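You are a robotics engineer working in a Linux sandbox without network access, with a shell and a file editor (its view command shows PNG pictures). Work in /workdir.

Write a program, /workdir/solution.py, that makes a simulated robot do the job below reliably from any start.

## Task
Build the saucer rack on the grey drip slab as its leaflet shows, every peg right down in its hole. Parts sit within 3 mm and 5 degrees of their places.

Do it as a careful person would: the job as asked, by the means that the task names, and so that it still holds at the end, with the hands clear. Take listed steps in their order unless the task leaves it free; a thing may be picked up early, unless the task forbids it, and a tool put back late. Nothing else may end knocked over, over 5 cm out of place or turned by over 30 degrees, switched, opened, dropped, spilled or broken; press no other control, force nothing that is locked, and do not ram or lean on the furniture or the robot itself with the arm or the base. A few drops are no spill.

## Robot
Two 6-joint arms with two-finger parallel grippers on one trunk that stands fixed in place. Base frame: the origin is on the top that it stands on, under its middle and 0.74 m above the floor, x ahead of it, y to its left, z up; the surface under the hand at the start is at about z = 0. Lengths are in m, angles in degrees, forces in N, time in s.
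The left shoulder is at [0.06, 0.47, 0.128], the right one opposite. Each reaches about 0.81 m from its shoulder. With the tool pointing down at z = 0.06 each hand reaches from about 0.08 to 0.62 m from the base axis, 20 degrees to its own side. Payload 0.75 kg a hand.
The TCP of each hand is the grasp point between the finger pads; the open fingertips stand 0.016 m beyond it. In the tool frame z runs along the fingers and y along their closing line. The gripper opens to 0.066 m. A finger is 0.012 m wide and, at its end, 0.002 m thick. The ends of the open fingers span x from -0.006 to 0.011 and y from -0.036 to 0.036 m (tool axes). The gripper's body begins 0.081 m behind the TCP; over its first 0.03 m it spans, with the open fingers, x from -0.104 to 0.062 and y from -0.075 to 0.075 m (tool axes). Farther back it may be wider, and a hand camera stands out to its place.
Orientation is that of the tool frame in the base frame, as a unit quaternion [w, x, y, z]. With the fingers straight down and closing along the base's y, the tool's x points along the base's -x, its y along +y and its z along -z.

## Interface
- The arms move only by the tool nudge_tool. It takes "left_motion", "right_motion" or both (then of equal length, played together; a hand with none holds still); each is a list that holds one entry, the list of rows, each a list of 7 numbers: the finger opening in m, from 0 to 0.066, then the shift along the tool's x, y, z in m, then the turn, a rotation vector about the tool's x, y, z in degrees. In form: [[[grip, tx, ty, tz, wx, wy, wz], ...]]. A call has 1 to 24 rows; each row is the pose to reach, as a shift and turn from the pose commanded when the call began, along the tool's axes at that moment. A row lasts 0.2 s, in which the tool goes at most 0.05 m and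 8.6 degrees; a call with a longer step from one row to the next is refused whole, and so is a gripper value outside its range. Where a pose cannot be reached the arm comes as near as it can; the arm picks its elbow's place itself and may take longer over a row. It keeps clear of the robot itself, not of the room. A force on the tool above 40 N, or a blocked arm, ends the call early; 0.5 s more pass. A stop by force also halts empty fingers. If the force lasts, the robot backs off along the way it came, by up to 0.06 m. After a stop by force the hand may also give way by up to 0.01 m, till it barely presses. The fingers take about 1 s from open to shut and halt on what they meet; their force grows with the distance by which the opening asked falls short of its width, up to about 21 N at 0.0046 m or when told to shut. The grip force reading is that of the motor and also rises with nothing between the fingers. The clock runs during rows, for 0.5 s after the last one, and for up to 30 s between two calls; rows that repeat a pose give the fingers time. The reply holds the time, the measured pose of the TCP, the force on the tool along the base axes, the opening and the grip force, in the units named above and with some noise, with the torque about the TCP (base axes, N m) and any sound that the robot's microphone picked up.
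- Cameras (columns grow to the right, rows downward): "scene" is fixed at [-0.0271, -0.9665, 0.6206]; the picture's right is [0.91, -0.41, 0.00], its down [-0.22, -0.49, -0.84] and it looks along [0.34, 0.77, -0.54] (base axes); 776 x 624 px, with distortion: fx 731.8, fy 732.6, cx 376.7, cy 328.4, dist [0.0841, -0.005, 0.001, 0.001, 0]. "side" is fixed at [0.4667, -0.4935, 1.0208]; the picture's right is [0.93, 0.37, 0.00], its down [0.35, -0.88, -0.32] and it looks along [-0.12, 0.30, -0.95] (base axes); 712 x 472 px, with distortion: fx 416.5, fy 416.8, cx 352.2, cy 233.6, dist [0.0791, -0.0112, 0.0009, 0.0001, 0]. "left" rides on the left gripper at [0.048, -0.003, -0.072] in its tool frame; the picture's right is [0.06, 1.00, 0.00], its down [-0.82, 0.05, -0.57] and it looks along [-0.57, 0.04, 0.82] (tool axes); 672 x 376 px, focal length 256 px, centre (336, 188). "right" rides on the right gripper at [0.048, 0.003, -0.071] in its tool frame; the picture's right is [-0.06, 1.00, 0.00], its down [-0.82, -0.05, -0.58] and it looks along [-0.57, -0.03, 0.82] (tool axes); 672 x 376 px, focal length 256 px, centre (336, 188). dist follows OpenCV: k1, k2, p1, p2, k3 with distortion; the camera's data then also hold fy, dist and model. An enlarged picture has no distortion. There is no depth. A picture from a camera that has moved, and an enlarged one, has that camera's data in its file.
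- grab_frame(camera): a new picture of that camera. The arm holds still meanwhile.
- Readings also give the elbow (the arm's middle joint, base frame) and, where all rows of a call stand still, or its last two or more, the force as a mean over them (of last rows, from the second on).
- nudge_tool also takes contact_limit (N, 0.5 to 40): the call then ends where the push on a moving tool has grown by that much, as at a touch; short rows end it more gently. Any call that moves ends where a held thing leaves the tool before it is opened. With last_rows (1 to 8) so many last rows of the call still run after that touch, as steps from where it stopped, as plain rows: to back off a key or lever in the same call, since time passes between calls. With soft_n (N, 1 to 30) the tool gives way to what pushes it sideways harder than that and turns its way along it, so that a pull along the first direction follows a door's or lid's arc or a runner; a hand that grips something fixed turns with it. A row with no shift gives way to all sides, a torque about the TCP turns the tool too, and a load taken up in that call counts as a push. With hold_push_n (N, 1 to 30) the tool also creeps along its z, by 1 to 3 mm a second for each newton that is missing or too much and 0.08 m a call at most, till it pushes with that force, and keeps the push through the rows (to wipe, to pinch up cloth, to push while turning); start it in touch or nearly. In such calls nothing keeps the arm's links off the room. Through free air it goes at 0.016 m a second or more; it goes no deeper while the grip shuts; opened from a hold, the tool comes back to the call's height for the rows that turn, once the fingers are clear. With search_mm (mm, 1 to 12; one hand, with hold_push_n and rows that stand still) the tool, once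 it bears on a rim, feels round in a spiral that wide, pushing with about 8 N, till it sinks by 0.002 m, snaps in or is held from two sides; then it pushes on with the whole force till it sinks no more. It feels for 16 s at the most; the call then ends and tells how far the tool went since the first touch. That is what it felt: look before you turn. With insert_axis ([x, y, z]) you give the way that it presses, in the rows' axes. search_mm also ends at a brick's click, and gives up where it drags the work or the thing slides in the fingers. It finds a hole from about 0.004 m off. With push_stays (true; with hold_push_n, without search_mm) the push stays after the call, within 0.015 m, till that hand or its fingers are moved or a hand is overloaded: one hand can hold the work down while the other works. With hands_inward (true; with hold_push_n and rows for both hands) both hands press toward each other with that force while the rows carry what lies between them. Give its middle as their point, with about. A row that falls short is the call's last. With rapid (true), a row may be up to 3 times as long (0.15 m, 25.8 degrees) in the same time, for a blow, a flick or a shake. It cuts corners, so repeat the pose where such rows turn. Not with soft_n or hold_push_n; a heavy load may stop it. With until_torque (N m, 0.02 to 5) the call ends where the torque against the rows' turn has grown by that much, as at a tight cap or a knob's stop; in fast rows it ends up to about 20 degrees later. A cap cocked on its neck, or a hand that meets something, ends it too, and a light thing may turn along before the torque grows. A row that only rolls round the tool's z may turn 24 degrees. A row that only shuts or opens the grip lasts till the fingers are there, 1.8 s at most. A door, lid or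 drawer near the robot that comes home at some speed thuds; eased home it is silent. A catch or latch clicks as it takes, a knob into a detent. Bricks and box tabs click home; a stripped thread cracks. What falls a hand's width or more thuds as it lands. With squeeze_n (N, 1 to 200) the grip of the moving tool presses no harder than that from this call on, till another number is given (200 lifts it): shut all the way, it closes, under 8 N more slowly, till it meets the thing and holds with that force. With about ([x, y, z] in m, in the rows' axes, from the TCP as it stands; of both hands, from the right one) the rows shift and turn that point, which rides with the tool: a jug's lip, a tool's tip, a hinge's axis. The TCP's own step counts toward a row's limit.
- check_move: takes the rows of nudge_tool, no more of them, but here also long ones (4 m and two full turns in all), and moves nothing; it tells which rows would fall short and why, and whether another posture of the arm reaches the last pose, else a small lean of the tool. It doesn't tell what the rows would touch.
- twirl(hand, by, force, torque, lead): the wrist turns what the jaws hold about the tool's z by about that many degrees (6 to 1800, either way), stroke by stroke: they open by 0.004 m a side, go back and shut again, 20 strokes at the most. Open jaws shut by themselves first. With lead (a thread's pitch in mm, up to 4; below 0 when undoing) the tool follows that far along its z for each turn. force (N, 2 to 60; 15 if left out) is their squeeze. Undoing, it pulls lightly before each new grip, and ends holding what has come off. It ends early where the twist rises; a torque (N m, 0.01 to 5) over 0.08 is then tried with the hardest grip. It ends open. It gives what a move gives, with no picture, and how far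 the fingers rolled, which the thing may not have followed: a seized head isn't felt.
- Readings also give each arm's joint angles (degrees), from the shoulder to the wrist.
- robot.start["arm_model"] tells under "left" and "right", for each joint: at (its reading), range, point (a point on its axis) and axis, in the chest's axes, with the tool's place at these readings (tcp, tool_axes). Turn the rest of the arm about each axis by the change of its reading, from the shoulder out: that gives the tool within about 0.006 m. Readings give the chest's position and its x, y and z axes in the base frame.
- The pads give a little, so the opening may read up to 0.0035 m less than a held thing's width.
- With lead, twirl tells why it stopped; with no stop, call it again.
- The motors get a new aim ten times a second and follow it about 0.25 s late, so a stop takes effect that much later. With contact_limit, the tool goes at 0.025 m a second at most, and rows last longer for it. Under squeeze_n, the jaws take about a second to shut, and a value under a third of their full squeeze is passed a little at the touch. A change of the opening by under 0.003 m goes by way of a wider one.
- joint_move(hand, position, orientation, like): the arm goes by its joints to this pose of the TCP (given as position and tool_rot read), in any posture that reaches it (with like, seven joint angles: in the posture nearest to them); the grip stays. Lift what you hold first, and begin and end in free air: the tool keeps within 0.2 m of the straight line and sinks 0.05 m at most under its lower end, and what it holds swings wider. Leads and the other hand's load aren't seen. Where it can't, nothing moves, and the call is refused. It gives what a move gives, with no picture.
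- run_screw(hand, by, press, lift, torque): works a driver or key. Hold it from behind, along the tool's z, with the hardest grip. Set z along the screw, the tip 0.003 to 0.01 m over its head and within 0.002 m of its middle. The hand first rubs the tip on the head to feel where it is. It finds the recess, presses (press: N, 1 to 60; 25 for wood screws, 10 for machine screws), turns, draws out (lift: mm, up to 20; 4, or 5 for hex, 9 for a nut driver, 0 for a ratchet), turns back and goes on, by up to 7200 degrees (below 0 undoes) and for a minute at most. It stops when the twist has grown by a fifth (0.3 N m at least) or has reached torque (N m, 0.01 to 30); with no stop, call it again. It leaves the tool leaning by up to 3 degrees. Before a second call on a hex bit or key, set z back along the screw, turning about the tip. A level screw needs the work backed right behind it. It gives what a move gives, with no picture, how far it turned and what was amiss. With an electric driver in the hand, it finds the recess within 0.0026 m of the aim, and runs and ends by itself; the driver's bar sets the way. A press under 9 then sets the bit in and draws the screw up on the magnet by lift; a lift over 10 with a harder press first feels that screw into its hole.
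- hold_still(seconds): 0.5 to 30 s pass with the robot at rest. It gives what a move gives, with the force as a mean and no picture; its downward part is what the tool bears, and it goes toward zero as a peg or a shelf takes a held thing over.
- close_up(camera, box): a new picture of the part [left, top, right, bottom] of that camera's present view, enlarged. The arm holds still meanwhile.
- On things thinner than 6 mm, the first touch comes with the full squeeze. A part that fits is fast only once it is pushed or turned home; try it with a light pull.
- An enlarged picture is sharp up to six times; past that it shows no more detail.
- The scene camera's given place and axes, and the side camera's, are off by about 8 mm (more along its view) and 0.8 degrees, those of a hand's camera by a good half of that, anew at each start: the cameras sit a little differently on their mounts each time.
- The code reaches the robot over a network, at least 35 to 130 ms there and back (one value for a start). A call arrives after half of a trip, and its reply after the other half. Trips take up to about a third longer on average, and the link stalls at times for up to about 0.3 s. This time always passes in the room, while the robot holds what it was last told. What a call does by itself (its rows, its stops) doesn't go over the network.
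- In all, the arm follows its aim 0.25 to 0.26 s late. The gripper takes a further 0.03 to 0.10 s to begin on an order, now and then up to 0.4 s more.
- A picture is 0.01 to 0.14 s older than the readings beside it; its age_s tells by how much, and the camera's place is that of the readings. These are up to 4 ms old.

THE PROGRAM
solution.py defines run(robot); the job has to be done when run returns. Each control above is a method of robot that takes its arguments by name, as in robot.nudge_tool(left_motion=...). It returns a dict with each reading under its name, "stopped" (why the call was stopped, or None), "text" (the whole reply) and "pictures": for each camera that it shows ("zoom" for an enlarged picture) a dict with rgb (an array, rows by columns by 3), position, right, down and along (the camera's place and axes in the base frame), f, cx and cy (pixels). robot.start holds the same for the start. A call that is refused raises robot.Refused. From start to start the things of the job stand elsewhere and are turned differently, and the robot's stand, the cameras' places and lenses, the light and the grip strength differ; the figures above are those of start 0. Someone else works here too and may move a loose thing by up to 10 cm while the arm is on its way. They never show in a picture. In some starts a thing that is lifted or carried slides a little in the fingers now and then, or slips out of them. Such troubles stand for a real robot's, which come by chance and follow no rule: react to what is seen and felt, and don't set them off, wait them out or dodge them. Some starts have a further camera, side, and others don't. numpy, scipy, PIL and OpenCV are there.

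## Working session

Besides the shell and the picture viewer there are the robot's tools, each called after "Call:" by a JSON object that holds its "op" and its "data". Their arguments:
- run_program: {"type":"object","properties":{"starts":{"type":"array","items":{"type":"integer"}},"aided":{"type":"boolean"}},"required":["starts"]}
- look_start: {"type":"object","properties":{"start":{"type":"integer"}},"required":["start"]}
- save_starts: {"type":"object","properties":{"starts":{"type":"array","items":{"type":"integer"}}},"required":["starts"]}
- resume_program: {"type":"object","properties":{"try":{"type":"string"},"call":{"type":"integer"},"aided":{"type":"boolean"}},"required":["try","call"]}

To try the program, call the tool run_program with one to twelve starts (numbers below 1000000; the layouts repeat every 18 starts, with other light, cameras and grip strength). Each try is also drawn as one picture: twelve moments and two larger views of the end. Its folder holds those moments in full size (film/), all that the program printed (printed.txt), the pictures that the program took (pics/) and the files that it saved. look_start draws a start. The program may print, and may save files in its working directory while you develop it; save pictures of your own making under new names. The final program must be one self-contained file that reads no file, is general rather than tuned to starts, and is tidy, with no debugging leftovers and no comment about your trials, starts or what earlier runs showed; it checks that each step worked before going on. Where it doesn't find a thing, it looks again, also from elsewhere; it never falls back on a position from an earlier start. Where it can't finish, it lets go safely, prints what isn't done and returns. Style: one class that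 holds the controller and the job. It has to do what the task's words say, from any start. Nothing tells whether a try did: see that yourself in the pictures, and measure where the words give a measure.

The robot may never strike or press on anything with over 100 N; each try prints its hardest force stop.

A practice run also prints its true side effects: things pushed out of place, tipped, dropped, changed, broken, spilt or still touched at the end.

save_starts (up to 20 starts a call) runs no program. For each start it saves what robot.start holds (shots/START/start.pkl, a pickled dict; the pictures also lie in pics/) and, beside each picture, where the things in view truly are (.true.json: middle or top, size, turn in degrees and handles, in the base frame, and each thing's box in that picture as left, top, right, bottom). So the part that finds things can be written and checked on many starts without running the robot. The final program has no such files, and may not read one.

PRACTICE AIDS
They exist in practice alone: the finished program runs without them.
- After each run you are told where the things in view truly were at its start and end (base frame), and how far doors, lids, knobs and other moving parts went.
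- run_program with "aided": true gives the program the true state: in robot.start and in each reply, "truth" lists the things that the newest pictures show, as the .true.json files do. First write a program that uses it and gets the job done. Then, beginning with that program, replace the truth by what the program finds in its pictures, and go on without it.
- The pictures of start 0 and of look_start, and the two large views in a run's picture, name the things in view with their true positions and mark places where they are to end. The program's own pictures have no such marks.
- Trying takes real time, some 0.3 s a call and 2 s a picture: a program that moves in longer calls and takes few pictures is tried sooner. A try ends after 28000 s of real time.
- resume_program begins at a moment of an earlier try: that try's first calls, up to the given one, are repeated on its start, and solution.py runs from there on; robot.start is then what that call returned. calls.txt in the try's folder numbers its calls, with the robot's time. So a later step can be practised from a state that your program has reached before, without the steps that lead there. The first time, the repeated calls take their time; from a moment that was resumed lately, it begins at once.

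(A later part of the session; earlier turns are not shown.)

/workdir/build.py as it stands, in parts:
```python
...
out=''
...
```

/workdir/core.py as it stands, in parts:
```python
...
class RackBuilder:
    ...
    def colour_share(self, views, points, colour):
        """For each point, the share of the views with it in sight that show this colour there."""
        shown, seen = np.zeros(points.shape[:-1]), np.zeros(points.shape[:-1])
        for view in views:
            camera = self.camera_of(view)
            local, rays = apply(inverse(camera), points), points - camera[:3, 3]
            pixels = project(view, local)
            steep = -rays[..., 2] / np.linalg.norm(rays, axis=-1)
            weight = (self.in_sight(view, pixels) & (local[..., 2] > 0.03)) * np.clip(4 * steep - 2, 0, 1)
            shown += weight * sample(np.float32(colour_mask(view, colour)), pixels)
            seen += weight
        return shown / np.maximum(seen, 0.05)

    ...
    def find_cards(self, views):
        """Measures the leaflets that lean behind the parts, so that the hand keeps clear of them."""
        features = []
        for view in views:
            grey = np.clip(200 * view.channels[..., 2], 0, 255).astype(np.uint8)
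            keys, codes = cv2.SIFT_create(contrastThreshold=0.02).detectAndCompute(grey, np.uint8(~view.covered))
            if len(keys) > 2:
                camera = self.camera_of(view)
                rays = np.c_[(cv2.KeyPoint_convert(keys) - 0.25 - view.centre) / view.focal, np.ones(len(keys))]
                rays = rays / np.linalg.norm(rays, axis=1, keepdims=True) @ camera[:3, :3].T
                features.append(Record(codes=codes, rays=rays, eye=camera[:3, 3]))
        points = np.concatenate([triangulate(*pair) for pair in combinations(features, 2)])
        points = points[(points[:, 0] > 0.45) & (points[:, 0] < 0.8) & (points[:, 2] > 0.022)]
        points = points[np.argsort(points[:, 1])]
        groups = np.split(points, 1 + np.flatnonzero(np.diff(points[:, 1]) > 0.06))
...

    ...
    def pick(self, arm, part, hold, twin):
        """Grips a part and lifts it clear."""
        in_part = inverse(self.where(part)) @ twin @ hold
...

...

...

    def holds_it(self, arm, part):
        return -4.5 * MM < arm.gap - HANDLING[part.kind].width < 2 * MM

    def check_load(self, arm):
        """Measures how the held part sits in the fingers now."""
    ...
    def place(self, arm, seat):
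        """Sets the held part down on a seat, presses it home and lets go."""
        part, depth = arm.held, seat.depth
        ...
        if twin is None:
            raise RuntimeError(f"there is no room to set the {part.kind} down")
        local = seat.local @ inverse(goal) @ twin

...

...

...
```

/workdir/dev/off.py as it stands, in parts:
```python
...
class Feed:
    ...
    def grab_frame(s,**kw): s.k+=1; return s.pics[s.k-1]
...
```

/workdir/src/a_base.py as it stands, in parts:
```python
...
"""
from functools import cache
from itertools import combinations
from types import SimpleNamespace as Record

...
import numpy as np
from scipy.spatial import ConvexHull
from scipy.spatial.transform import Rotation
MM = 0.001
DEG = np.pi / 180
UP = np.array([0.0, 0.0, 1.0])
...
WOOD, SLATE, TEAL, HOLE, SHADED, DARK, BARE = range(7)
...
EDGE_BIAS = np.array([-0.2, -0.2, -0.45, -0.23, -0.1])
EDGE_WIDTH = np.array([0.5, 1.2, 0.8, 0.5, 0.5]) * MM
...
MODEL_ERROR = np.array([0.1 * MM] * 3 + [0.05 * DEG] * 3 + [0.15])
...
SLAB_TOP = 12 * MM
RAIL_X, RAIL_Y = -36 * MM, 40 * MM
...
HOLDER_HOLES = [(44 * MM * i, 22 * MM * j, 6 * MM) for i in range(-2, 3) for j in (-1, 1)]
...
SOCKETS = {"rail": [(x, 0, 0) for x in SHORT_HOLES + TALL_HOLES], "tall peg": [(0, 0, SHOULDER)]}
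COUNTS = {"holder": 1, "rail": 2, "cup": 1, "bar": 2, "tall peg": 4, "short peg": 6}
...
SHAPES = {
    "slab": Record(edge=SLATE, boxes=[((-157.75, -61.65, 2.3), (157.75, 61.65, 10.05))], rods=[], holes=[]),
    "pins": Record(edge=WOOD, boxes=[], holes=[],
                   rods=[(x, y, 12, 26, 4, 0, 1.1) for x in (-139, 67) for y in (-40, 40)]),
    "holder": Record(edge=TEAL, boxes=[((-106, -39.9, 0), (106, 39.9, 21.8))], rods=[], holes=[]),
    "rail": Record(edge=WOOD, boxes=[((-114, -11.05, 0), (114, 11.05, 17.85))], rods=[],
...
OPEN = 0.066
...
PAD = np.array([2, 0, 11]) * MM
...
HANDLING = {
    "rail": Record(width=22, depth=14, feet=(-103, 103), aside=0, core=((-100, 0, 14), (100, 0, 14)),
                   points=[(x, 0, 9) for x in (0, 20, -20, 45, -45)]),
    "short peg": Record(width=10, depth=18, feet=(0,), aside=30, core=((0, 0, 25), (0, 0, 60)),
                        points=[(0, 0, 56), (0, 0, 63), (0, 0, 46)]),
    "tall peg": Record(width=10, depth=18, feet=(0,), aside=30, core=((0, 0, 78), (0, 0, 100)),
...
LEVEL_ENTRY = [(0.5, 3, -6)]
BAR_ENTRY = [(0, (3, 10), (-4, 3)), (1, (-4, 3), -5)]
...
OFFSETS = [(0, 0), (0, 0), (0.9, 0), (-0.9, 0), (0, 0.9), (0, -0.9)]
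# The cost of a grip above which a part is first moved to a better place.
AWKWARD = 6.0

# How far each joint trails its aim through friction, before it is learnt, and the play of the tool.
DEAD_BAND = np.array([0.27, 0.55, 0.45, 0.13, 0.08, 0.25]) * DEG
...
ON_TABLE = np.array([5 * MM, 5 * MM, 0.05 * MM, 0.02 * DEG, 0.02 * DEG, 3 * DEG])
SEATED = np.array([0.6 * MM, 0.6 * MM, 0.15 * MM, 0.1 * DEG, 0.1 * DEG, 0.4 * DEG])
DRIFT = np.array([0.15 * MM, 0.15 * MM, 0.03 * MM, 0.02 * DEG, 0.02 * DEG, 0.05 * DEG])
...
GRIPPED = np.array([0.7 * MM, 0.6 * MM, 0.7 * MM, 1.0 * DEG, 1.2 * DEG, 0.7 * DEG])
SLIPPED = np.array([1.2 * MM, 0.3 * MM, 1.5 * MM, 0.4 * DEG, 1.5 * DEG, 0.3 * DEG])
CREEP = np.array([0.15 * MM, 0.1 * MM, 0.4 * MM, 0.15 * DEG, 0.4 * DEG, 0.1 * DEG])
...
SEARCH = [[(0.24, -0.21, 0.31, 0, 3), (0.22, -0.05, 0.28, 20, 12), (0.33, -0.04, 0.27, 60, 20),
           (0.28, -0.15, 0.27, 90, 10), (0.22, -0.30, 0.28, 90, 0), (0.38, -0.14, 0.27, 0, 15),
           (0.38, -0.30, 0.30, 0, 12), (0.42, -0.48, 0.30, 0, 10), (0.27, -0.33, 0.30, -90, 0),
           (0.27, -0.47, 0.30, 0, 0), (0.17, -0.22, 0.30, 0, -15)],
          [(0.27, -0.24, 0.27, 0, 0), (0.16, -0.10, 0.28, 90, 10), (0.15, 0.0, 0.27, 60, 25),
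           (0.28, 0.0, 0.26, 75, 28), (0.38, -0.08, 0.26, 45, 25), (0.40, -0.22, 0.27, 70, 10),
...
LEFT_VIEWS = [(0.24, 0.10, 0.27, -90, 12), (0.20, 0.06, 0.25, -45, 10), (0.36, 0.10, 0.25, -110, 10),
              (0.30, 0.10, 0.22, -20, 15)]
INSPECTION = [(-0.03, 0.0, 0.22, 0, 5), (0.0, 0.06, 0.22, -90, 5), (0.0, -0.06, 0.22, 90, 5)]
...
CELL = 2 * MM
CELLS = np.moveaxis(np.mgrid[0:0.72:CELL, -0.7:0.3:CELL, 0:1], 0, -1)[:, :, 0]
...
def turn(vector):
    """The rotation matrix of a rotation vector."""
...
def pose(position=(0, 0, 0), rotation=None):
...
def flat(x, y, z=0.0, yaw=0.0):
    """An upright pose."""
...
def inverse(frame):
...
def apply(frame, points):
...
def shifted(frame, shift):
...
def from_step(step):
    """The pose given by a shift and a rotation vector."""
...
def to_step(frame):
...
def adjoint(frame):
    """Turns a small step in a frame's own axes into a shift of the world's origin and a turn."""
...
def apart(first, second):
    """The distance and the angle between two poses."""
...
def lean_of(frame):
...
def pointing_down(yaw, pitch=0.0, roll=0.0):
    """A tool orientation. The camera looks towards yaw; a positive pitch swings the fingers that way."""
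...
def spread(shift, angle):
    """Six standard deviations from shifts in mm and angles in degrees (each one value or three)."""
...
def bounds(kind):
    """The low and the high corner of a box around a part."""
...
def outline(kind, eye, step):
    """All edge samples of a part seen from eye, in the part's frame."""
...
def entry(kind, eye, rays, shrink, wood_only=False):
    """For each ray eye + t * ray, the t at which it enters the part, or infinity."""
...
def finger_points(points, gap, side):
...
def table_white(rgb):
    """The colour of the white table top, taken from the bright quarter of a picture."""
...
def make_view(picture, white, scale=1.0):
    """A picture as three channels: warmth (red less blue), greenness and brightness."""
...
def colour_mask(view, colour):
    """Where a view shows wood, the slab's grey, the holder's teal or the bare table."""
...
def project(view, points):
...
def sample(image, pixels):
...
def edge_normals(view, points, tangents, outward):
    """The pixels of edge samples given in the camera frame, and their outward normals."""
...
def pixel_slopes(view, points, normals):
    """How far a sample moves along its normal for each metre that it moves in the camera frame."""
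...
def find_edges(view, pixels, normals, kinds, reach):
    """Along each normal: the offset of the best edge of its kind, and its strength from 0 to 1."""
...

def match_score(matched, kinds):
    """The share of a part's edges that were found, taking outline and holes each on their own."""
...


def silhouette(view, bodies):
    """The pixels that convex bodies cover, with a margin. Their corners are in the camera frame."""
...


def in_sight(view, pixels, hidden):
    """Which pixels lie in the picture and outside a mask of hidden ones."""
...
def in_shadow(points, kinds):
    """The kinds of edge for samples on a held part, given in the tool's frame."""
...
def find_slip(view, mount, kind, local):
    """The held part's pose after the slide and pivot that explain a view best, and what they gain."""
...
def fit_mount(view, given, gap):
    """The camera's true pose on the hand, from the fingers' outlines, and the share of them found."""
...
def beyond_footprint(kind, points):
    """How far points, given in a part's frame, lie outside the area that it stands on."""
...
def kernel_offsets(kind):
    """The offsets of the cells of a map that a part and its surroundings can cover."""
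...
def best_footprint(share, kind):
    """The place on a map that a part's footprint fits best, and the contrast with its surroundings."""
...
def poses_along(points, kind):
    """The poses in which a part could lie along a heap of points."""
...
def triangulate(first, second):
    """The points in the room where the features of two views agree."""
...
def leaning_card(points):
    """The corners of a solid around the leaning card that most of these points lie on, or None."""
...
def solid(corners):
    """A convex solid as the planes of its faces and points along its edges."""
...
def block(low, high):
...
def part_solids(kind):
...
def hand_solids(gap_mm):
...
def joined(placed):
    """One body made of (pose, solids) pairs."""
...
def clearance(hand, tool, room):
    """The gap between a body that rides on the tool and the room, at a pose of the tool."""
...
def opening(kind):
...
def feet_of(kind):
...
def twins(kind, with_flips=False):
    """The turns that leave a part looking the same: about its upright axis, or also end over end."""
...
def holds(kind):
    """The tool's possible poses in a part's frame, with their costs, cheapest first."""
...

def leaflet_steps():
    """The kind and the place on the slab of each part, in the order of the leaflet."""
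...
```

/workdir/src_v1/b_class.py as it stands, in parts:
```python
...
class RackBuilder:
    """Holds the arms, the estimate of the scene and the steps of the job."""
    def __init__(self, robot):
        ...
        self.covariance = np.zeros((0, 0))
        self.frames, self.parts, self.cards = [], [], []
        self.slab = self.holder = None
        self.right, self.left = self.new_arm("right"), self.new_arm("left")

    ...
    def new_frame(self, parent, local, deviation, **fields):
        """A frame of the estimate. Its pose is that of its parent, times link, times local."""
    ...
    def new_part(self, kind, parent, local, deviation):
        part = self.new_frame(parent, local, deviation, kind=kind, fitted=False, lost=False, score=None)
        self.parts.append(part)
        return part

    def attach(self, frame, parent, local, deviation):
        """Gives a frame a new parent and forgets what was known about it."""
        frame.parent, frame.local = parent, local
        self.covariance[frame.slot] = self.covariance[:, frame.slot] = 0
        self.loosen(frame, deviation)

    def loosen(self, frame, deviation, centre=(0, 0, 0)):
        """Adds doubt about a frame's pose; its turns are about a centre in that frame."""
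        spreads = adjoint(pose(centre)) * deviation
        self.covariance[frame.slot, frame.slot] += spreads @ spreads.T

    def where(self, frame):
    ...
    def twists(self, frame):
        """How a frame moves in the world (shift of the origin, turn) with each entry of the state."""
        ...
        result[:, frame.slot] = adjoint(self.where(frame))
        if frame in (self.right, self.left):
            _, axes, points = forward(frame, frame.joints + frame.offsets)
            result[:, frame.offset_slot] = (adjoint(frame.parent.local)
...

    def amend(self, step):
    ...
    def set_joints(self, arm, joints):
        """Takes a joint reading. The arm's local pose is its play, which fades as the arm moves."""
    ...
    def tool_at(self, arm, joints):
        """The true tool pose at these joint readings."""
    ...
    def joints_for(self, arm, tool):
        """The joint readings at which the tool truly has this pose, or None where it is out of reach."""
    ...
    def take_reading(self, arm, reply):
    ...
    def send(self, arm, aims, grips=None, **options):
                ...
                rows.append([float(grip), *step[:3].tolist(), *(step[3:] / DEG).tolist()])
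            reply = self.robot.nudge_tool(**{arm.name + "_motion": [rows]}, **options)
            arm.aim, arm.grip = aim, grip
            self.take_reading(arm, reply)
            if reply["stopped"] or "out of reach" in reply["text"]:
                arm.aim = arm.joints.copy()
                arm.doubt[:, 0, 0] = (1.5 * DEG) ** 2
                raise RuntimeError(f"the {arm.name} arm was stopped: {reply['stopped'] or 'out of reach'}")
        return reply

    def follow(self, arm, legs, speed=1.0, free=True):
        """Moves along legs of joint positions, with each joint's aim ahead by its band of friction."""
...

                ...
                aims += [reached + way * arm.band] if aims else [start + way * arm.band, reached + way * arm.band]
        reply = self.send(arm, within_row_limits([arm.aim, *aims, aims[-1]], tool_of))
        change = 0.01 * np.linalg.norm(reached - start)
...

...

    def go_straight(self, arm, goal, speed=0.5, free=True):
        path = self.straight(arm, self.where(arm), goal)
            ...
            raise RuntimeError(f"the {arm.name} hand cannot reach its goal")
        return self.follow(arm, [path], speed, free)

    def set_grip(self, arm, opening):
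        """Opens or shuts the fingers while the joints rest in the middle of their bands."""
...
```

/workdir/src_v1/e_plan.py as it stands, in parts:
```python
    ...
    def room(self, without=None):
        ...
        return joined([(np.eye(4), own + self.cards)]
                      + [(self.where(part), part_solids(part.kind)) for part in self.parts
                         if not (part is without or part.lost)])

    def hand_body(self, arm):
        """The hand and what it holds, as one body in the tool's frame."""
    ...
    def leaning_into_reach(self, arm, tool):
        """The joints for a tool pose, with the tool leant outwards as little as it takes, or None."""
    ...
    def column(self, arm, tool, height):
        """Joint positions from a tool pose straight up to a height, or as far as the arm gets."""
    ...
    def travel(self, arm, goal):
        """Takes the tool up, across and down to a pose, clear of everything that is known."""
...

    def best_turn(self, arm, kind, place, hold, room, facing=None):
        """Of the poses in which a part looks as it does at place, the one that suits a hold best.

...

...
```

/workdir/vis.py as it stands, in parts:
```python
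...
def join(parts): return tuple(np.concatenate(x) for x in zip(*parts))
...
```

```bash
cd /workdir && python3 - <<'E'
s=open('src/b_class.py').read()
def rep(a,b):
    global s
    assert s.count(a)==1,a
    s=s.replace(a,b)
rep('''        self.frames, self.parts, self.cards = [], [], []
        self.slab = self.holder = None
''','''        self.frames, self.parts, self.seats, self.cards, self.avoided = [], [], [], [], []
        self.slab, self.unfound, self.bare = None, None, np.zeros(CELLS.shape[:2])
''')
rep('''kind=kind, fitted=False, lost=False, score=None)
        self.parts.append(part)
        return part
''','''kind=kind)
        self.parts.append(part)
        return part

    def forget(self, part):
        """Drops a part from the estimate, with all that stands in it."""
        self.parts = [other for other in self.parts if other is not part and other.parent is not part]

    def known(self, kind):
        return [part for part in self.parts if part.kind == kind]

    def missing(self):
        return [kind for kind, count in COUNTS.items() for _ in range(count - len(self.known(kind)))]
''')
rep('''    def attach(self, frame, parent, local, deviation):
''','''    def attach(self, frame, parent, local, deviation, about=None):
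''')
rep('''        self.loosen(frame, deviation)

    def loosen(self, frame, deviation, centre=(0, 0, 0)):
        """Adds doubt about a frame's pose; its turns are about a centre in that frame."""
        spreads = adjoint(pose(centre)) * deviation
''','''        self.loosen(frame, deviation, about)

    def loosen(self, frame, deviation, about=None):
        """Adds doubt about a frame's pose, in its own axes or in those of a pose in its parent."""
        spreads = adjoint(np.eye(4) if about is None else inverse(frame.local) @ about) * deviation
''')
rep('''        if frame in (self.right, self.left):
''','''        if frame is self.right or frame is self.left:
''')
rep('''            reply = self.robot.nudge_tool(**{arm.name + "_motion": [rows]}, **options)
''','''            try:
                reply = self.robot.nudge_tool(**{arm.name + "_motion": [rows]}, **options)
            except self.robot.Refused as refusal:
                raise RuntimeError(f"a move of the {arm.name} arm was refused: {refusal}") from refusal
''')
rep('''or 'out of reach'}")
''','''or 'out of reach'}")
            if arm.held and not arm.grip and not self.holds_it(arm, arm.held):
                raise RuntimeError(f"the {arm.held.kind} has left the fingers")
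''')
rep('''    def follow(self, arm, legs, speed=1.0, free=True):''','''    def holds_it(self, arm, part):
        return -4.5 < arm.gap / MM - HANDLING[part.kind].width < 2

    def follow(self, arm, legs, speed=1.0, free=True, **options):''')
rep('''aims[-1]], tool_of))''','''aims[-1]], tool_of), **options)''')
rep('''    def go_straight(self, arm, goal, speed=0.5, free=True):''','''    def go_straight(self, arm, goal, speed=0.5, free=True, **options):''')
rep('''self.follow(arm, [path], speed, free)''','''self.follow(arm, [path], speed, free, **options)''')
open('src/b_class.py','w').write(s)

s=open('src/e_plan.py').read()
rep('''for part in self.parts
                         if not (part is without or part.lost)])''','''for part in self.parts if part is not without])''')
a=s.index('    def best_turn')
s=s[:a]+'''    def best_turn(self, arm, kind, places, hold, room, facing=None):
        """Of the poses that a part may have, the one that suits a hold best: its cost and that pose.

        The hand needs room there and on its way straight up.
        """
        options = []
        for place in places:
            tool = place @ hold
            joints = self.joints_for(arm, tool) if tool[2, 2] < -0.3 else None
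            if joints is not None and self.joints_for(arm, shifted(tool, 0.045 * UP)) is not None:
                aside = 0 if facing is None else abs(tool[:3, 1] @ facing)
                strain = max(0, 40 * DEG - joints[2]) + max(0, 30 * DEG - joints[4])
                failed = sum(np.linalg.norm((tool - other)[:2, 3]) < 0.03 and apart(tool, other)[1] < 20 * DEG
                             for other in self.avoided)
                options.append((0.15 * abs(joints[5]) + aside + 3 * strain + 5 * abs(tool[2, 1]) + failed, place))
        hand, best = joined([(np.eye(4), hand_solids(round(opening(kind) / MM)))]), (np.inf, None)
        for cost, place in sorted(options, key=lambda option: option[0]):
            if cost >= best[0]:
                break
            tool, gap = above_floor(place @ hold, place, kind), np.inf
            for lift in (0, 0.015, 0.03, 0.045):
                gap = min(gap, clearance(hand, shifted(tool, lift * UP), room)) if gap > MM else gap
            cost += 4 * max(0, 1 - gap / (6 * MM)) ** 2
            if gap > MM and cost < best[0]:
                best = cost, place
        return best

    def place_of(self, seat):
        return self.where(seat.parent) @ seat.local

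    def plan(self, arm, part, start, seat):
        """The cheapest way for an arm to take a part from a pose to a seat."""
        starts = [start @ twin for twin in twins(part.kind, with_flips=True)]
        goals = [self.place_of(seat) @ twin for twin in twins(part.kind)]
        room, best = self.room(part), Record(cost=np.inf)
        for cost, hold in holds(part.kind):
            if cost >= best.cost:
                break
            pick_cost, place = self.best_turn(arm, part.kind, starts, hold, room)
            if cost + pick_cost < best.cost:
                cost += pick_cost + self.best_turn(arm, part.kind, goals, hold, room, seat.facing)[0]
                if cost < best.cost:
                    best = Record(cost=cost, arm=arm, part=part, seat=seat, hold=hold,
                                  twin=inverse(start) @ place)
        return best

    def resting_places(self, arm, part):
        """Seats where an arm could put a part down for a while: in the holder, else on bare table."""
        seats = [seat for seat in self.holder_seats(part.kind) if not self.taken(seat)]
        postures = [np.eye(4)]
        if "peg" in part.kind:
            postures.insert(0, from_step([-bounds(part.kind)[1][2] / 2, 0, 5 * MM, 0, 90 * DEG, 0]))
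        outline_kind, spots = "bar" if "peg" in part.kind else part.kind, []
        for yaw in np.arange(0, 360, 45) * DEG:
            near = beyond_footprint(outline_kind, kernel_offsets(outline_kind) @ turn(yaw * UP)[:2, :2]) < 0.012
            bare = cv2.filter2D(self.bare, -1, near / near.sum(), borderType=cv2.BORDER_CONSTANT) > 0.9
            spots += [flat(x, y, 0, yaw) for x, y, _ in CELLS[::15, ::15][bare[::15, ::15]]
                      if 0.1 < x < 0.5 and y > -0.48]
        middle, room = (arm.shoulder + self.right.shoulder) / 2 + (0.25, 0.05, 0), self.room(part)
        spots.sort(key=lambda spot: np.linalg.norm((spot[:3, 3] - middle)[:2]))
        body = joined([(np.eye(4), part_solids(part.kind))])
        for posture in postures:
            places = (spot @ posture for spot in spots)
            free = (place for place in places if clearance(body, shifted(place, 8 * MM * UP), room) > 10 * MM)
            seats += [new_seat(part.kind, None, place, 0) for place in islice(free, 0, 60, 3)]
        return seats

    def relay(self, part, seat, limit):
        """A move to a resting place from where the right hand can fit a part for less than limit."""
        moves = []
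        for arm in (self.right, self.left):
            start, room = self.where(part), self.room(part)
            starts = [start @ twin for twin in twins(part.kind, with_flips=True)]
            if all(cost + self.best_turn(arm, part.kind, starts, hold, room)[0] >= limit
                   for cost, hold in holds(part.kind)):
                continue
            for rest in self.resting_places(arm, part):
                first = self.plan(arm, part, start, rest)
                if first.cost < limit:
                    second = self.plan(self.right, part, self.place_of(rest), seat)
                    moves += [(first.cost + second.cost, first)] * bool(second.cost < limit)
                if len(moves) > 3:
                    break
            if moves:
                return min(moves, key=lambda move: move[0])[1]
        return None
'''
open('src/e_plan.py','w').write(s)

s=open('src/a_base.py').read()
rep('from itertools import combinations','from itertools import combinations, islice')
rep('''def leaflet_steps():''','''def above_floor(tool, place, kind):
    """A tool pose, raised so that the fingertips stay above whatever a part at this place lies on."""
    floor = min(apply(place, piece.points)[:, 2].min() for piece in part_solids(kind))
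    tips = apply(tool, np.array(FINGER_HULLS[0][:4]) * MM)[:, 2].min()
    return shifted(tool, max(0, floor + 1.5 * MM - tips) * UP)


def new_seat(kind, parent, local, depth, facing=None):
    """A place for a part. Where there is a choice, the fingers close across the facing direction."""
    return Record(kind=kind, parent=parent, local=local, depth=depth * MM, facing=facing)


def leaflet_steps():''')
open('src/a_base.py','w').write(s)
E
cat > src/c_see.py <<'E'
    # ------------------------------------------------------------ seeing

    def calibrate_camera(self, arm):
        """Finds the camera's true place on the hand from the outlines of the open fingers."""
        picture = self.robot.grab_frame(camera=arm.name)["pictures"][arm.name]
        arm.white = table_white(picture["rgb"])
        mount, share = fit_mount(make_view(picture, arm.white), arm.given_mount, arm.gap)
        if share > 0.5:
            arm.camera = self.new_frame(arm, mount, spread(0.25, 0.2))

    def take_view(self, arm, box=None, scale=1.0):
        """A picture of the hand camera, or an enlarged part of it, with the arm's state at that time."""
        if box is None:
            picture = self.robot.grab_frame(camera=arm.name)["pictures"][arm.name]
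        else:
            picture = self.robot.close_up(camera=arm.name, box=box)["pictures"]["zoom"]
        view = make_view(picture, arm.white, scale)
        view.arm, view.joints = arm, arm.joints
        view.covered = silhouette(view, [apply(inverse(arm.camera.local), finger_points(hull, arm.gap, side))
                                         for hull in FINGER_HULLS for side in (-1, 1)])
        return view

    def camera_of(self, view):
        return self.tool_at(view.arm, view.joints) @ view.arm.camera.local

    def edge_samples(self, view, part):
        """The samples of a part's edges that this view should show, in the part's frame."""
        camera = self.camera_of(view)
        seen = inverse(camera) @ self.where(part)
        eye = inverse(seen)[:3, 3]
        distance = np.linalg.norm(eye - np.clip(eye, *bounds(part.kind)))
        points, tangents, outward, kinds = outline(part.kind, eye, max(5 * distance / view.focal, 0.5 * MM))
        if part is view.arm.held:
            kinds = in_shadow(apply(part.local, points), kinds)
        local = apply(seen, points)
        pixels, normals = edge_normals(view, local, tangents @ seen[:3, :3].T, outward @ seen[:3, :3].T)
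        keep = (local[:, 2] > 20 * MM) & in_sight(view, pixels, view.covered)
        columns = [column[keep] for column in (points, tangents, outward, kinds)]
        if not keep.any():
            return columns
        depth, kinds = local[keep, 2:], kinds[keep]
        beside = [np.c_[(pixels + d * normals - view.centre)[keep] / view.focal, np.ones(keep.sum())] * depth
                  for d in (-2.5, 4)]
        clear = np.ones(keep.sum(), bool)
        for other in [part] + [other for other in self.parts if other is not part]:
            back = inverse(self.where(other)) @ camera
            inner, outer = (rays @ back[:3, :3].T for rays in beside)
            hit = entry(other.kind, back[:3, 3], outer, 0.3 * MM, wood_only=True)
            if other is part:
                clear &= np.isinf(hit) | (kinds == HOLE)
            else:
                clear &= entry(other.kind, back[:3, 3], inner, 0.3 * MM) > 0.985
                clear &= np.where((kinds == HOLE) | (kinds == SHADED), hit > 0.985, np.isinf(hit))
        return [column[clear] for column in columns]

    def measure(self, view, part, samples, doubt):
        """Matches a part's edges with the picture. doubt is the covariance of its pose as seen.

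        Returns the information and its pull on that pose, in the part's axes, and which samples match.
        """
        points, tangents, outward, kinds = samples
        seen = inverse(self.camera_of(view)) @ self.where(part)
        local = apply(seen, points)
        pixels, normals = edge_normals(view, local, tangents @ seen[:3, :3].T, outward @ seen[:3, :3].T)
        slopes = pixel_slopes(view, local, normals) @ seen[:3, :3]
        slopes = np.c_[slopes, np.cross(points, slopes)]
        floor = np.maximum(2.0, EDGE_WIDTH[kinds] * view.focal / local[:, 2])
        reach = np.clip(3 * np.sqrt(np.abs(((slopes @ doubt) * slopes).sum(1))), floor, 12 * floor)
        offsets, strength = find_edges(view, pixels, normals, kinds, reach)
        offsets = offsets - EDGE_BIAS[kinds]
        weights = strength / (1 + (3 * offsets / reach) ** 2) / (0.25 * floor) ** 2
        slopes = np.c_[slopes, np.ones(len(slopes))]
        information, pull = (slopes.T * weights) @ slopes, (slopes.T * weights) @ offsets
        error = MODEL_ERROR * (1 if SHAPES[part.kind].edge == WOOD else 3)
        softening = np.linalg.inv(np.eye(7) + information * error ** 2)
        matched = (strength > 0) & (np.abs(offsets) < 0.75 * floor)
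        return (softening @ information)[:6, :6], (softening @ pull)[:6], matched

    def absorb(self, view):
        """Updates the whole estimate from a view."""
        arm, present = view.arm, view.arm.joints
        self.set_joints(arm, view.joints)
        size = len(self.covariance)
        total, posterior = np.zeros(size), self.covariance
        for round_, share in enumerate((1.0, 0.7, 0.4, 0.2, 0.1, 0.0, 0.0)):
            if round_ % 2 == 0:
                samples = [self.edge_samples(view, part) for part in self.parts]
            information, pull, camera = np.zeros((size, size)), np.zeros(size), self.twists(arm.camera)
            for part, own in zip(self.parts, samples):
                if len(own[0]) >= 6:
                    slopes = adjoint(inverse(self.where(part))) @ (self.twists(part) - camera)
                    doubt = slopes @ (posterior + share ** 2 * self.covariance) @ slopes.T
                    weight, tug, matched = self.measure(view, part, own, doubt)
                    if round_ < 4 or matched.mean() > 0.3:
                        information += slopes.T @ weight @ slopes
                        pull += slopes.T @ tug
            posterior = np.linalg.solve(np.eye(size) + self.covariance @ information, self.covariance)
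            step = posterior @ (pull + information @ total) - total
            self.amend(step)
            total += step
        self.covariance = (posterior + posterior.T) / 2
        self.set_joints(arm, present)

    def agreement(self, views, part, unseen=1.0):
        """The share of a part's edges that the views show where expected; unseen if it is out of sight."""
        matched, kinds = [], []
        for view in views:
            samples = self.edge_samples(view, part)
            if len(samples[0]) >= 6:
                matched += list(self.measure(view, part, samples, np.zeros((6, 6)))[2])
                kinds += list(samples[3])
        matched, holes = np.array(matched, bool), np.array(kinds) == HOLE
        return min((matched[group].mean() for group in (holes, ~holes) if group.sum() >= 15), default=unseen)

    def look(self, arm, box=None):
        view = self.take_view(arm, box)
        self.absorb(view)
        return view

    def check_load(self, arm):
        """Measures how the held part sits in the fingers now."""
        part, view = arm.held, self.take_view(arm)
        local, gain = find_slip(view, arm.camera.local, part.kind, part.local)
        if gain > 5:
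            part.local = local
        self.loosen(part, SLIPPED if gain > 5 else CREEP, pose(PAD))
        self.absorb(view)
        if self.agreement([view], part) < 0.3:
            raise RuntimeError(f"the {part.kind} cannot be made out in the fingers")
        if "peg" in part.kind:
            corners = apply(inverse(arm.camera.local) @ part.local, block(*bounds(part.kind)))
            pixels = np.clip(project(view, corners), 6, view.size - 6)
            self.look(arm, [int(value) for value in (*(pixels.min(0) - 6), *(pixels.max(0) + 6))])
E
cat > src/d_find.py <<'E'
    # ------------------------------------------------------------ finding the parts

    def hide_known(self, views):
        """Marks the pixels of each view that the fingers or known wooden parts account for."""
        for view in views:
            back = inverse(self.camera_of(view))
            bodies = [apply(back @ self.where(part), piece.points) for part in self.parts
                      if SHAPES[part.kind].edge == WOOD for piece in part_solids(part.kind)]
            view.hidden = view.covered | silhouette(view, [body for body in bodies if body[:, 2].min() > 0.02])

    def colour_share(self, views, points, colour, least=0.05):
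        """For each point, the share of the views with it in sight that show this colour there."""
        shown, seen = np.zeros(points.shape[:-1]), np.zeros(points.shape[:-1])
        for view in views:
            camera = self.camera_of(view)
            local, rays = apply(inverse(camera), points), points - camera[:3, 3]
            pixels = project(view, local)
            steep = -rays[..., 2] / np.linalg.norm(rays, axis=-1)
            weight = (in_sight(view, pixels, view.hidden) & (local[..., 2] > 0.03)) * np.clip(4 * steep - 2, 0, 1)
            shown += weight * sample(np.float32(colour_mask(view, colour)), pixels)
            seen += weight
        return shown / np.maximum(seen, least)

    def off_cards(self, points):
        """Which points lie clear of the leaflets."""
        free = np.ones(points.shape[:-1], bool)
        for card in self.cards:
            free &= ((points + (0.01, 0, 0)) @ card.planes[:, :3].T + card.planes[:, 3]).max(-1) > 0
        return free

    def find_slab(self, view):
        """Adds the slab and its seats if a view shows it, turned so that its pins are in their places."""
        self.hide_known([view])
        score, place = best_footprint(self.colour_share([view], CELLS + SLAB_TOP * UP, SLATE), "slab")
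        patch = np.mgrid[-12:13, -12:13, 19:20].reshape(3, -1).T
        pins = np.array([patch + (x, y, 0) for x, y, *_ in SHAPES["pins"].rods]) * MM
        choices = [place, place @ flat(0, 0, 0, np.pi)]
        wood = [self.colour_share([view], apply(choice, pins), WOOD).mean() for choice in choices]
        if score > 0.6 and max(wood) > max(0.02, 2 * min(wood)):
            self.slab = self.new_part("slab", None, choices[np.argmax(wood)], ON_TABLE * (8, 8, 1, 1, 1, 3))
            self.new_part("pins", self.slab, np.eye(4), np.zeros(6))
            self.seats = [new_seat(kind, self.slab, local, HANDLING[kind].depth,
                                   place[:3, 1] if "peg" in kind else None) for kind, local in leaflet_steps()]
            self.absorb(view)

    def find_flat(self, views, kind):
        """Adds a part of this kind that rests flat on the table, if the views show one."""
        if "peg" not in kind:
            shares = []
            for height in (2 * MM, bounds(kind)[1][2] - 2 * MM):
                points = CELLS + height * UP
                share = self.colour_share(views, points, SHAPES[kind].edge)
                if kind == "holder":
                    share += 0.5 * self.colour_share(views, points, WOOD)
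                shares.append(share * self.off_cards(points))
            score, place = best_footprint(np.minimum(*shares), kind)
            if score > 0.5:
                self.new_part(kind, None, place, ON_TABLE)

    def holder_seats(self, kind):
        return [new_seat(kind, holder, flat(*hole), 16) for holder in self.known("holder")
                for hole in HOLDER_HOLES if "peg" in kind]

    def find_seated(self, views, kind):
        """Adds a part of this kind that sits in the holder or in the rack, if the views show one."""
        best = (0.6, None)
        for seat in self.holder_seats(kind) + self.seats:
            if seat.kind == kind and not self.taken(seat):
                core = apply(self.place_of(seat), np.linspace(*HANDLING[kind].core, 12) * MM)
                share = self.colour_share(views, core[None], WOOD, least=1).mean()
                guess = Record(kind=kind, parent=seat.parent, link=np.eye(4), local=seat.local)
                if share > 0.6:
                    best = max(best, (share * self.agreement(views, guess, 0) + 0.3, seat), key=itemgetter(0))
        if best[1]:
            self.new_part(kind, best[1].parent, best[1].local, SEATED)

    def try_pose(self, views, kind, place):
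        """Fits a part to the views from a rough pose: how well it agrees then, and its pose."""
        guess = Record(kind=kind, parent=None, link=np.eye(4), local=place)
        for size in (8, 8, 6, 4, 3, 2, 1, 0.5, 0.5):
            doubt = adjoint(pose(np.mean(bounds(kind), 0))) * spread(size, size)
            information, pull = np.linalg.inv(doubt @ doubt.T), np.zeros(6)
            for view in views:
                samples = self.edge_samples(view, guess)
                if len(samples[0]) >= 6:
                    weight, tug, _ = self.measure(view, guess, samples, doubt @ doubt.T)
                    information, pull = information + weight, pull + tug
            guess.local = guess.local @ from_step(np.linalg.solve(information, pull))
        return self.agreement(views, guess, 0), guess.local

    def find_fallen(self, views, kind):
        """Adds a part of this kind in any pose, where the views agree on wood that nothing explains."""
        if kind != "holder":
            voxels = np.array([CELLS[::2, ::2] + height * UP for height in np.arange(4, 132, 2 * CELL / MM) * MM])
            stray = [(self.colour_share(views, layer, WOOD, least=2) > 0.75) & self.off_cards(layer)
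                     for layer in voxels]
            labels = ndimage.label(ndimage.binary_dilation(stray, iterations=2))[0] * np.array(stray)
            sizes = np.bincount(labels.ravel())[1:]
            fits = [self.try_pose(views, kind, place) for label in np.argsort(-sizes)[:6] if sizes[label] > 15
                    for place in poses_along(voxels[labels == label + 1], kind)]
            score, place = max(fits, key=itemgetter(0), default=(0, None))
            if score > 0.55:
                self.new_part(kind, None, place, spread(1.5, 1.5))

    def find_cards(self, views):
        """Measures the leaflets that lean behind the parts, so that the hand keeps clear of them."""
        features = []
        for view in views:
            grey = np.clip(200 * view.channels[..., 2], 0, 255).astype(np.uint8)
            keys, codes = cv2.SIFT_create(contrastThreshold=0.02).detectAndCompute(grey, np.uint8(~view.covered))
            if len(keys) > 2:
                camera = self.camera_of(view)
                rays = np.c_[(cv2.KeyPoint_convert(keys) - 0.25 - view.centre) / view.focal, np.ones(len(keys))]
                rays = rays / np.linalg.norm(rays, axis=1, keepdims=True) @ camera[:3, :3].T
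                features.append(Record(codes=codes, rays=rays, eye=camera[:3, 3]))
        points = np.concatenate([np.zeros((0, 3)), *(triangulate(*pair) for pair in combinations(features, 2))])
        points = points[(points[:, 0] > 0.45) & (points[:, 0] < 0.8) & (points[:, 2] > 0.022)]
        points = points[np.argsort(points[:, 1])]
        groups = np.split(points, 1 + np.flatnonzero(np.diff(points[:, 1]) > 0.06))
        cards = [leaning_card(group) for group in groups if len(group) >= 12]
        self.cards = [solid(corners) for corners in cards if corners is not None]

    def review(self, views):
        """Updates the estimate from the views and forgets the parts that they do not bear out."""
        for view in views:
            self.absorb(view)
        for part in self.parts:
            if part.kind in COUNTS and self.agreement(views, part) < 0.4:
                self.forget(part)

    def recognise(self, views):
        """Adds the parts that the views show and that the estimate lacks."""
        for view in views:
            if self.slab is None:
                self.find_slab(view)
        if self.slab is None:
            return
        self.review(views)
        if not self.cards:
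            self.find_cards(views)
        for finder in (self.find_flat, self.find_seated, self.find_fallen):
            before = self.missing()
            for kind in before:
                self.hide_known(views)
                finder(views, kind)
            if self.missing() != before:
                self.review(views)
        self.hide_known(views)
        self.bare = np.maximum(self.bare, self.colour_share(views, CELLS, BARE) > 0.5)

    def view_from(self, arm, spots, scale=1.0):
        """Views from those of the spots that the hand has room for."""
        views = []
        for x, y, z, yaw, pitch in spots:
            joints = self.leaning_into_reach(arm, pose((x, y, z), pointing_down(yaw * DEG, pitch * DEG)))
            if joints is not None and clearance(self.hand_body(arm), self.tool_at(arm, joints), self.room()) > 0.015:
                self.travel(arm, self.tool_at(arm, joints))
                if arm.camera is None:
                    self.calibrate_camera(arm)
                if arm.camera is not None:
                    views.append(self.take_view(arm, scale=scale))
        return views

    def search(self):
        """Looks over the table for all that is missing, and again from elsewhere if need be."""
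        self.set_grip(self.right, OPEN)
        views = []
        for spots in SEARCH:
            views += self.view_from(self.right, spots)
            self.recognise(views)
            self.unfound = self.missing()
            if not self.unfound:
                break
        if self.slab is None:
            raise LookupError("the drip slab is nowhere to be seen")

    def ready_left(self):
        """Calibrates the left arm on the parts that the right one has found."""
        self.set_grip(self.left, OPEN)
        for view in self.view_from(self.left, LEFT_VIEWS[:1], scale=0.5):
            self.absorb(view)
        views = self.view_from(self.left, LEFT_VIEWS)
        for view in views:
            self.absorb(view)
        if self.agreement(views, self.slab, 0) < 0.4:
            raise RuntimeError("the left camera does not make out the slab")
E
cat > src/f_job.py <<'E'
    # ------------------------------------------------------------ picking and placing

    def settle(self, arm, goal, tolerance, points=((0, 0, 0),)):
        """Goes to a pose and corrects until some points on the tool are sideways within a tolerance."""
        for speed in (0.3, 0.1, 0.1, 0.1):
            self.go_straight(arm, goal, speed)
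            miss = apply(self.where(arm), points) - apply(goal, points)
            if np.linalg.norm(miss[:, :2], axis=1).max() < tolerance and np.abs(miss[:, 2]).max() < 1.5 * MM:
                break

    def confirm(self, arm, part):
        """Looks at a part, and forgets it if it is not where it should be."""
        view = self.look(arm)
        for thing in (part.parent, part):
            if thing and thing.kind in COUNTS and self.agreement([view], thing) < 0.35:
                self.forget(thing)
                raise RuntimeError(f"the {thing.kind} is not where it should be")

    def pick(self, arm, part, twin, hold):
        """Grips a part and lifts it clear."""
        def above(height):
            place = self.where(part) @ twin
            return shifted(above_floor(place @ hold, place, part.kind), height * UP)

        top = apply(self.where(part), block(*bounds(part.kind)))[:, 2].max()
        hover = max(top - apply(above(0), PAD)[2] + 0.03, 0.045)
        for other in self.parts:
            self.loosen(other, DRIFT * (other.kind in COUNTS))
        if arm.grip != opening(part.kind):
            self.set_grip(arm, opening(part.kind))
        self.travel(arm, above(hover))
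        self.confirm(arm, part)
        self.go_straight(arm, above(hover - 0.015), 0.3)
        self.confirm(arm, part)
        self.settle(arm, above(0), 1.2 * MM)
        self.set_grip(arm, 0.0)
        if not self.holds_it(arm, part):
            self.forget(part)
            raise RuntimeError(f"the fingers have missed the {part.kind}")
        offset = to_step(pose(-PAD) @ inverse(self.where(arm)) @ self.where(part) @ twin @ hold @ pose(PAD))
        local = pose(PAD) @ from_step(offset * (1, 0, 1, 0, 1, 0)) @ pose(-PAD) @ inverse(hold)
        self.attach(part, arm, local, GRIPPED, pose(PAD))
        arm.held = part
        self.go_straight(arm, shifted(self.where(arm), 0.035 * UP), 0.25)
        self.check_load(arm)

    def mates(self, seat, twin):
        """Where the feet of a part belong, as the parts that are to carry it stand now."""
        feet = apply(self.place_of(seat) @ twin, feet_of(seat.kind))
        for part in self.parts:
            for socket in apply(self.where(part), np.reshape(SOCKETS.get(part.kind, []), (-1, 3))):
                feet[np.linalg.norm(feet - socket, axis=1) < 4 * MM, :2] = socket[:2]
        return feet

    def poised(self, seat, twin, heights, share=0.5):
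        """The pose of a part whose feet are at these heights above their mates.

        The point that lies a share of the way from its first foot to its last is centred.
        """
        rotation = (self.place_of(seat) @ twin)[:3, :3]
        targets = self.mates(seat, twin) + np.reshape(heights, (-1, 1)) * UP
        way = targets[-1] - targets[0]
        rotation = turn(np.cross(rotation[:, 0], way) / max(np.linalg.norm(way), MM)) @ rotation
        origins = targets - feet_of(seat.kind) @ rotation.T
        return pose((1 - share) * origins[0] + share * origins[-1], rotation)

    def insert(self, arm, seat, twin, offset):
        """One attempt to bring the held part down onto its seat. Returns whether it got there."""
        part = arm.held

        def tool(heights, share=0.5):
            place = self.poised(seat, twin, seat.depth + np.multiply(heights, MM), share)
            return shifted(place, np.r_[offset, 0] * MM) @ inverse(part.local)

        def heights_left():
            self.check_load(arm)
            return (apply(self.where(part), feet_of(part.kind)) - self.mates(seat, twin))[:, 2]

        inwards = apply(self.where(self.slab), (RAIL_X, 0, 0)) - self.place_of(seat)[:3, 3]
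        inwards = tool(0)[:3, 1] * np.sign(tool(0)[:3, 1] @ inwards) if part.kind == "bar" else inwards
        aside = HANDLING[part.kind].aside * MM * (seat.parent is self.slab)
        self.travel(arm, shifted(tool(35), aside * inwards * (1, 1, 0) / np.linalg.norm(inwards[:2])))
        self.check_load(arm)
        self.go_straight(arm, tool(16), 0.3)
        self.check_load(arm)
        for share, before, after in BAR_ENTRY if part.kind == "bar" else LEVEL_ENTRY:
            self.settle(arm, tool(before, share), 0.6 * MM, apply(part.local, feet_of(part.kind)))
            if seat.depth:
                self.go_straight(arm, tool(after, share), 0.1, free=False)
        if seat.depth and heights_left().mean() > seat.depth - 2.5 * MM:
            return False
        self.go_straight(arm, tool(-seat.depth / MM - 3), 0.2, free=False)
        return heights_left().max() < max(3 * MM, seat.depth / 3)

    def place(self, arm, seat):
        """Sets the held part down on a seat, presses it home and lets go."""
        part, goal = arm.held, self.place_of(seat)
        for offset in OFFSETS:
            place = self.best_turn(arm, part.kind, [goal @ twin for twin in twins(part.kind)],
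                                   inverse(part.local), self.room(part), seat.facing)[1]
            if place is None:
                raise RuntimeError(f"there is no room to set the {part.kind} down")
            twin = inverse(goal) @ place
            if self.insert(arm, seat, twin, offset):
                break
            print(f"The {part.kind} has not gone in; trying again.")
            self.go_straight(arm, shifted(self.where(arm), (seat.depth + 0.02) * UP), 0.25)
            self.check_load(arm)
        else:
            raise RuntimeError(f"the {part.kind} does not go into its place")
        self.set_grip(arm, opening(part.kind))
        local = inverse(self.where(seat.parent)) @ self.poised(seat, twin, 0)
        self.attach(part, seat.parent, local, SEATED if seat.depth else spread(1.5, 1.5))
        arm.held = None
        self.go_straight(arm, shifted(self.where(arm), 0.045 * UP), 0.4)
        self.confirm(arm, part)

    def put_aside(self, arm):
        """Puts the held part down on the first resting place that its grip allows."""
        part, room = arm.held, self.room(arm.held)
        for seat in self.resting_places(arm, part):
            places = [self.place_of(seat) @ twin for twin in twins(part.kind)]
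            if self.best_turn(arm, part.kind, places, inverse(part.local), room)[1] is not None:
                return self.place(arm, seat)
        raise RuntimeError(f"there is nowhere to put the {part.kind} down")

    def recover(self, arm):
        """After a setback: notes a part that has left the fingers, frees the hand and lifts it."""
        self.take_reading(arm, self.robot.hold_still(seconds=1.0))
        if arm.held and not self.holds_it(arm, arm.held):
            self.forget(arm.held)
            arm.held = None
        else:
            self.avoided.append(self.where(arm))
        if not (arm.held or arm.grip):
            self.set_grip(arm, min(arm.gap + 0.012, OPEN))
        way_up = self.column(arm, self.where(arm), min(self.where(arm)[2, 3] + 0.05, 0.2))
        if len(way_up) > 1:
            self.follow(arm, [way_up[1:]], 0.3)

    def park(self, arm):
        """Takes a hand back to its own side, unless it is there."""
        rest = pose((0.3, 0.85 * arm.shoulder[1], 0.27), pointing_down(0))
        if abs(self.where(arm)[1, 3]) < 0.35 or self.where(arm)[2, 3] < 0.2:
            self.travel(arm, rest)

    # ------------------------------------------------------------ the job

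    def sits_in(self, part, seat):
        """Whether a part is right down in a seat."""
        for twin in twins(seat.kind, with_flips=True) if part.kind == seat.kind else []:
            offset = inverse(self.place_of(seat)) @ self.where(part) @ twin
            miss = apply(offset, feet_of(part.kind)) - feet_of(part.kind)
            if np.abs(miss[:, :2]).max() < 3 * MM and miss[:, 2].max() < 2 * MM and lean_of(offset) < 5 * DEG:
                return part.parent is None or part.parent is seat.parent
        return False

    def taken(self, seat):
        """Whether any part has its foot in a seat."""
        return any(np.linalg.norm((self.where(part) - self.place_of(seat))[:3, 3]) < 8 * MM
                   for part in self.parts if part.kind in HANDLING)

    def empty_seats(self):
        return [seat for seat in self.seats if not any(self.sits_in(part, seat) for part in self.parts)]

    def spares(self, kind):
        """The parts of a kind that sit in no seat of the rack and carry nothing."""
        feet = np.concatenate([np.zeros((0, 3))] + [apply(self.where(part), feet_of(part.kind))
                                                    for part in self.parts if part.kind in HANDLING])
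        return [part for part in self.known(kind) if not any(self.sits_in(part, seat) for seat in self.seats)
                and all(np.linalg.norm(feet - apply(self.where(part), socket), axis=1).min() > 4 * MM
                        for socket in SOCKETS.get(kind, []))]

    def fill(self, seat):
        """Takes the handiest part to a seat, or first to a place from where that is easier."""
        parts = self.spares(seat.kind)
        moves = [self.plan(self.right, part, self.where(part), seat) for part in parts]
        move = min(moves, key=lambda move: move.cost, default=Record(cost=np.inf))
        if move.cost > AWKWARD:
            relays = (self.relay(part, seat, move.cost - 1) for part in parts)
            move = next(filter(None, relays), move)
        if move.cost == np.inf:
            raise LookupError(f"no {seat.kind} is within reach")
        if move.arm is self.left:
            self.park(self.right)
            self.ready_left()
        self.pick(move.arm, move.part, move.twin, move.hold)
        self.place(move.arm, move.seat)

    def inspect(self):
        """Measures the height of every part in the finished rack anew."""
        self.set_grip(self.right, OPEN)
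        x, y, _ = self.where(self.slab)[:3, 3]
        views = self.view_from(self.right, [(x + dx, y + dy, *rest) for dx, dy, *rest in INSPECTION])
        for part in self.parts:
            self.loosen(part, spread((0, 0, 1), (0.3, 0.3, 0)) * (part.kind in HANDLING))
        self.review(views)

    def advance(self):
        """Takes the next step. Returns whether the rack is finished."""
        for arm in (self.left, self.right):
            if arm.held:
                self.put_aside(arm)
        self.park(self.left)
        empty = self.empty_seats()
        if self.missing() not in ([], self.unfound) or (empty and not self.spares(empty[0].kind)):
            self.search()
            empty = self.empty_seats()
        if empty:
            self.fill(empty[0])
            return False
        self.inspect()
        return not self.empty_seats()

    def let_go(self, arm):
        """Ends with a hand empty and clear of the rack."""
        with suppress(RuntimeError):
            if arm.held:
                self.put_aside(arm)
        with suppress(RuntimeError):
            if arm.held:
                self.set_grip(arm, opening(arm.held.kind))
                self.forget(arm.held)
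                arm.held = None
            self.park(arm)

    def run(self):
        for _ in range(MOST_STEPS):
            try:
                if self.advance():
                    break
            except LookupError as reason:
                print(f"Giving up: {reason}.")
                break
            except RuntimeError as setback:
                print(f"Setback: {setback}.")
                for arm in (self.left, self.right):
                    with suppress(RuntimeError):
                        self.recover(arm)
        for arm in (self.left, self.right):
            self.let_go(arm)
        left_out = [seat.kind for seat in self.empty_seats()] if self.seats else ["every part"]
        print("Not in place: " + ", ".join(left_out) + "." if left_out else "The rack is built.")


def run(robot):
    RackBuilder(robot).run()
E
python3 - <<'E'
s=open('/workdir/src/a_base.py').read()
s=s.replace('''from functools import cache
from itertools import combinations, islice
''','''from contextlib import suppress
from functools import cache
from itertools import combinations, islice
from operator import itemgetter
''').replace('''from scipy.spatial import ConvexHull''','''from scipy import ndimage
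from scipy.spatial import ConvexHull''').replace('''AWKWARD = 6.0
''','''AWKWARD = 6.0
MOST_STEPS = 45
''')
a=s.index('def match_score'); b=s.index('def silhouette')
s=s[:a]+s[b:]
open('/workdir/src/a_base.py','w').write(s)
E
python3 build.py && python3 -m pyflakes core.py 2>&1 | head
```

```text
1661 lines
python3.13: No module named pyflakes
```

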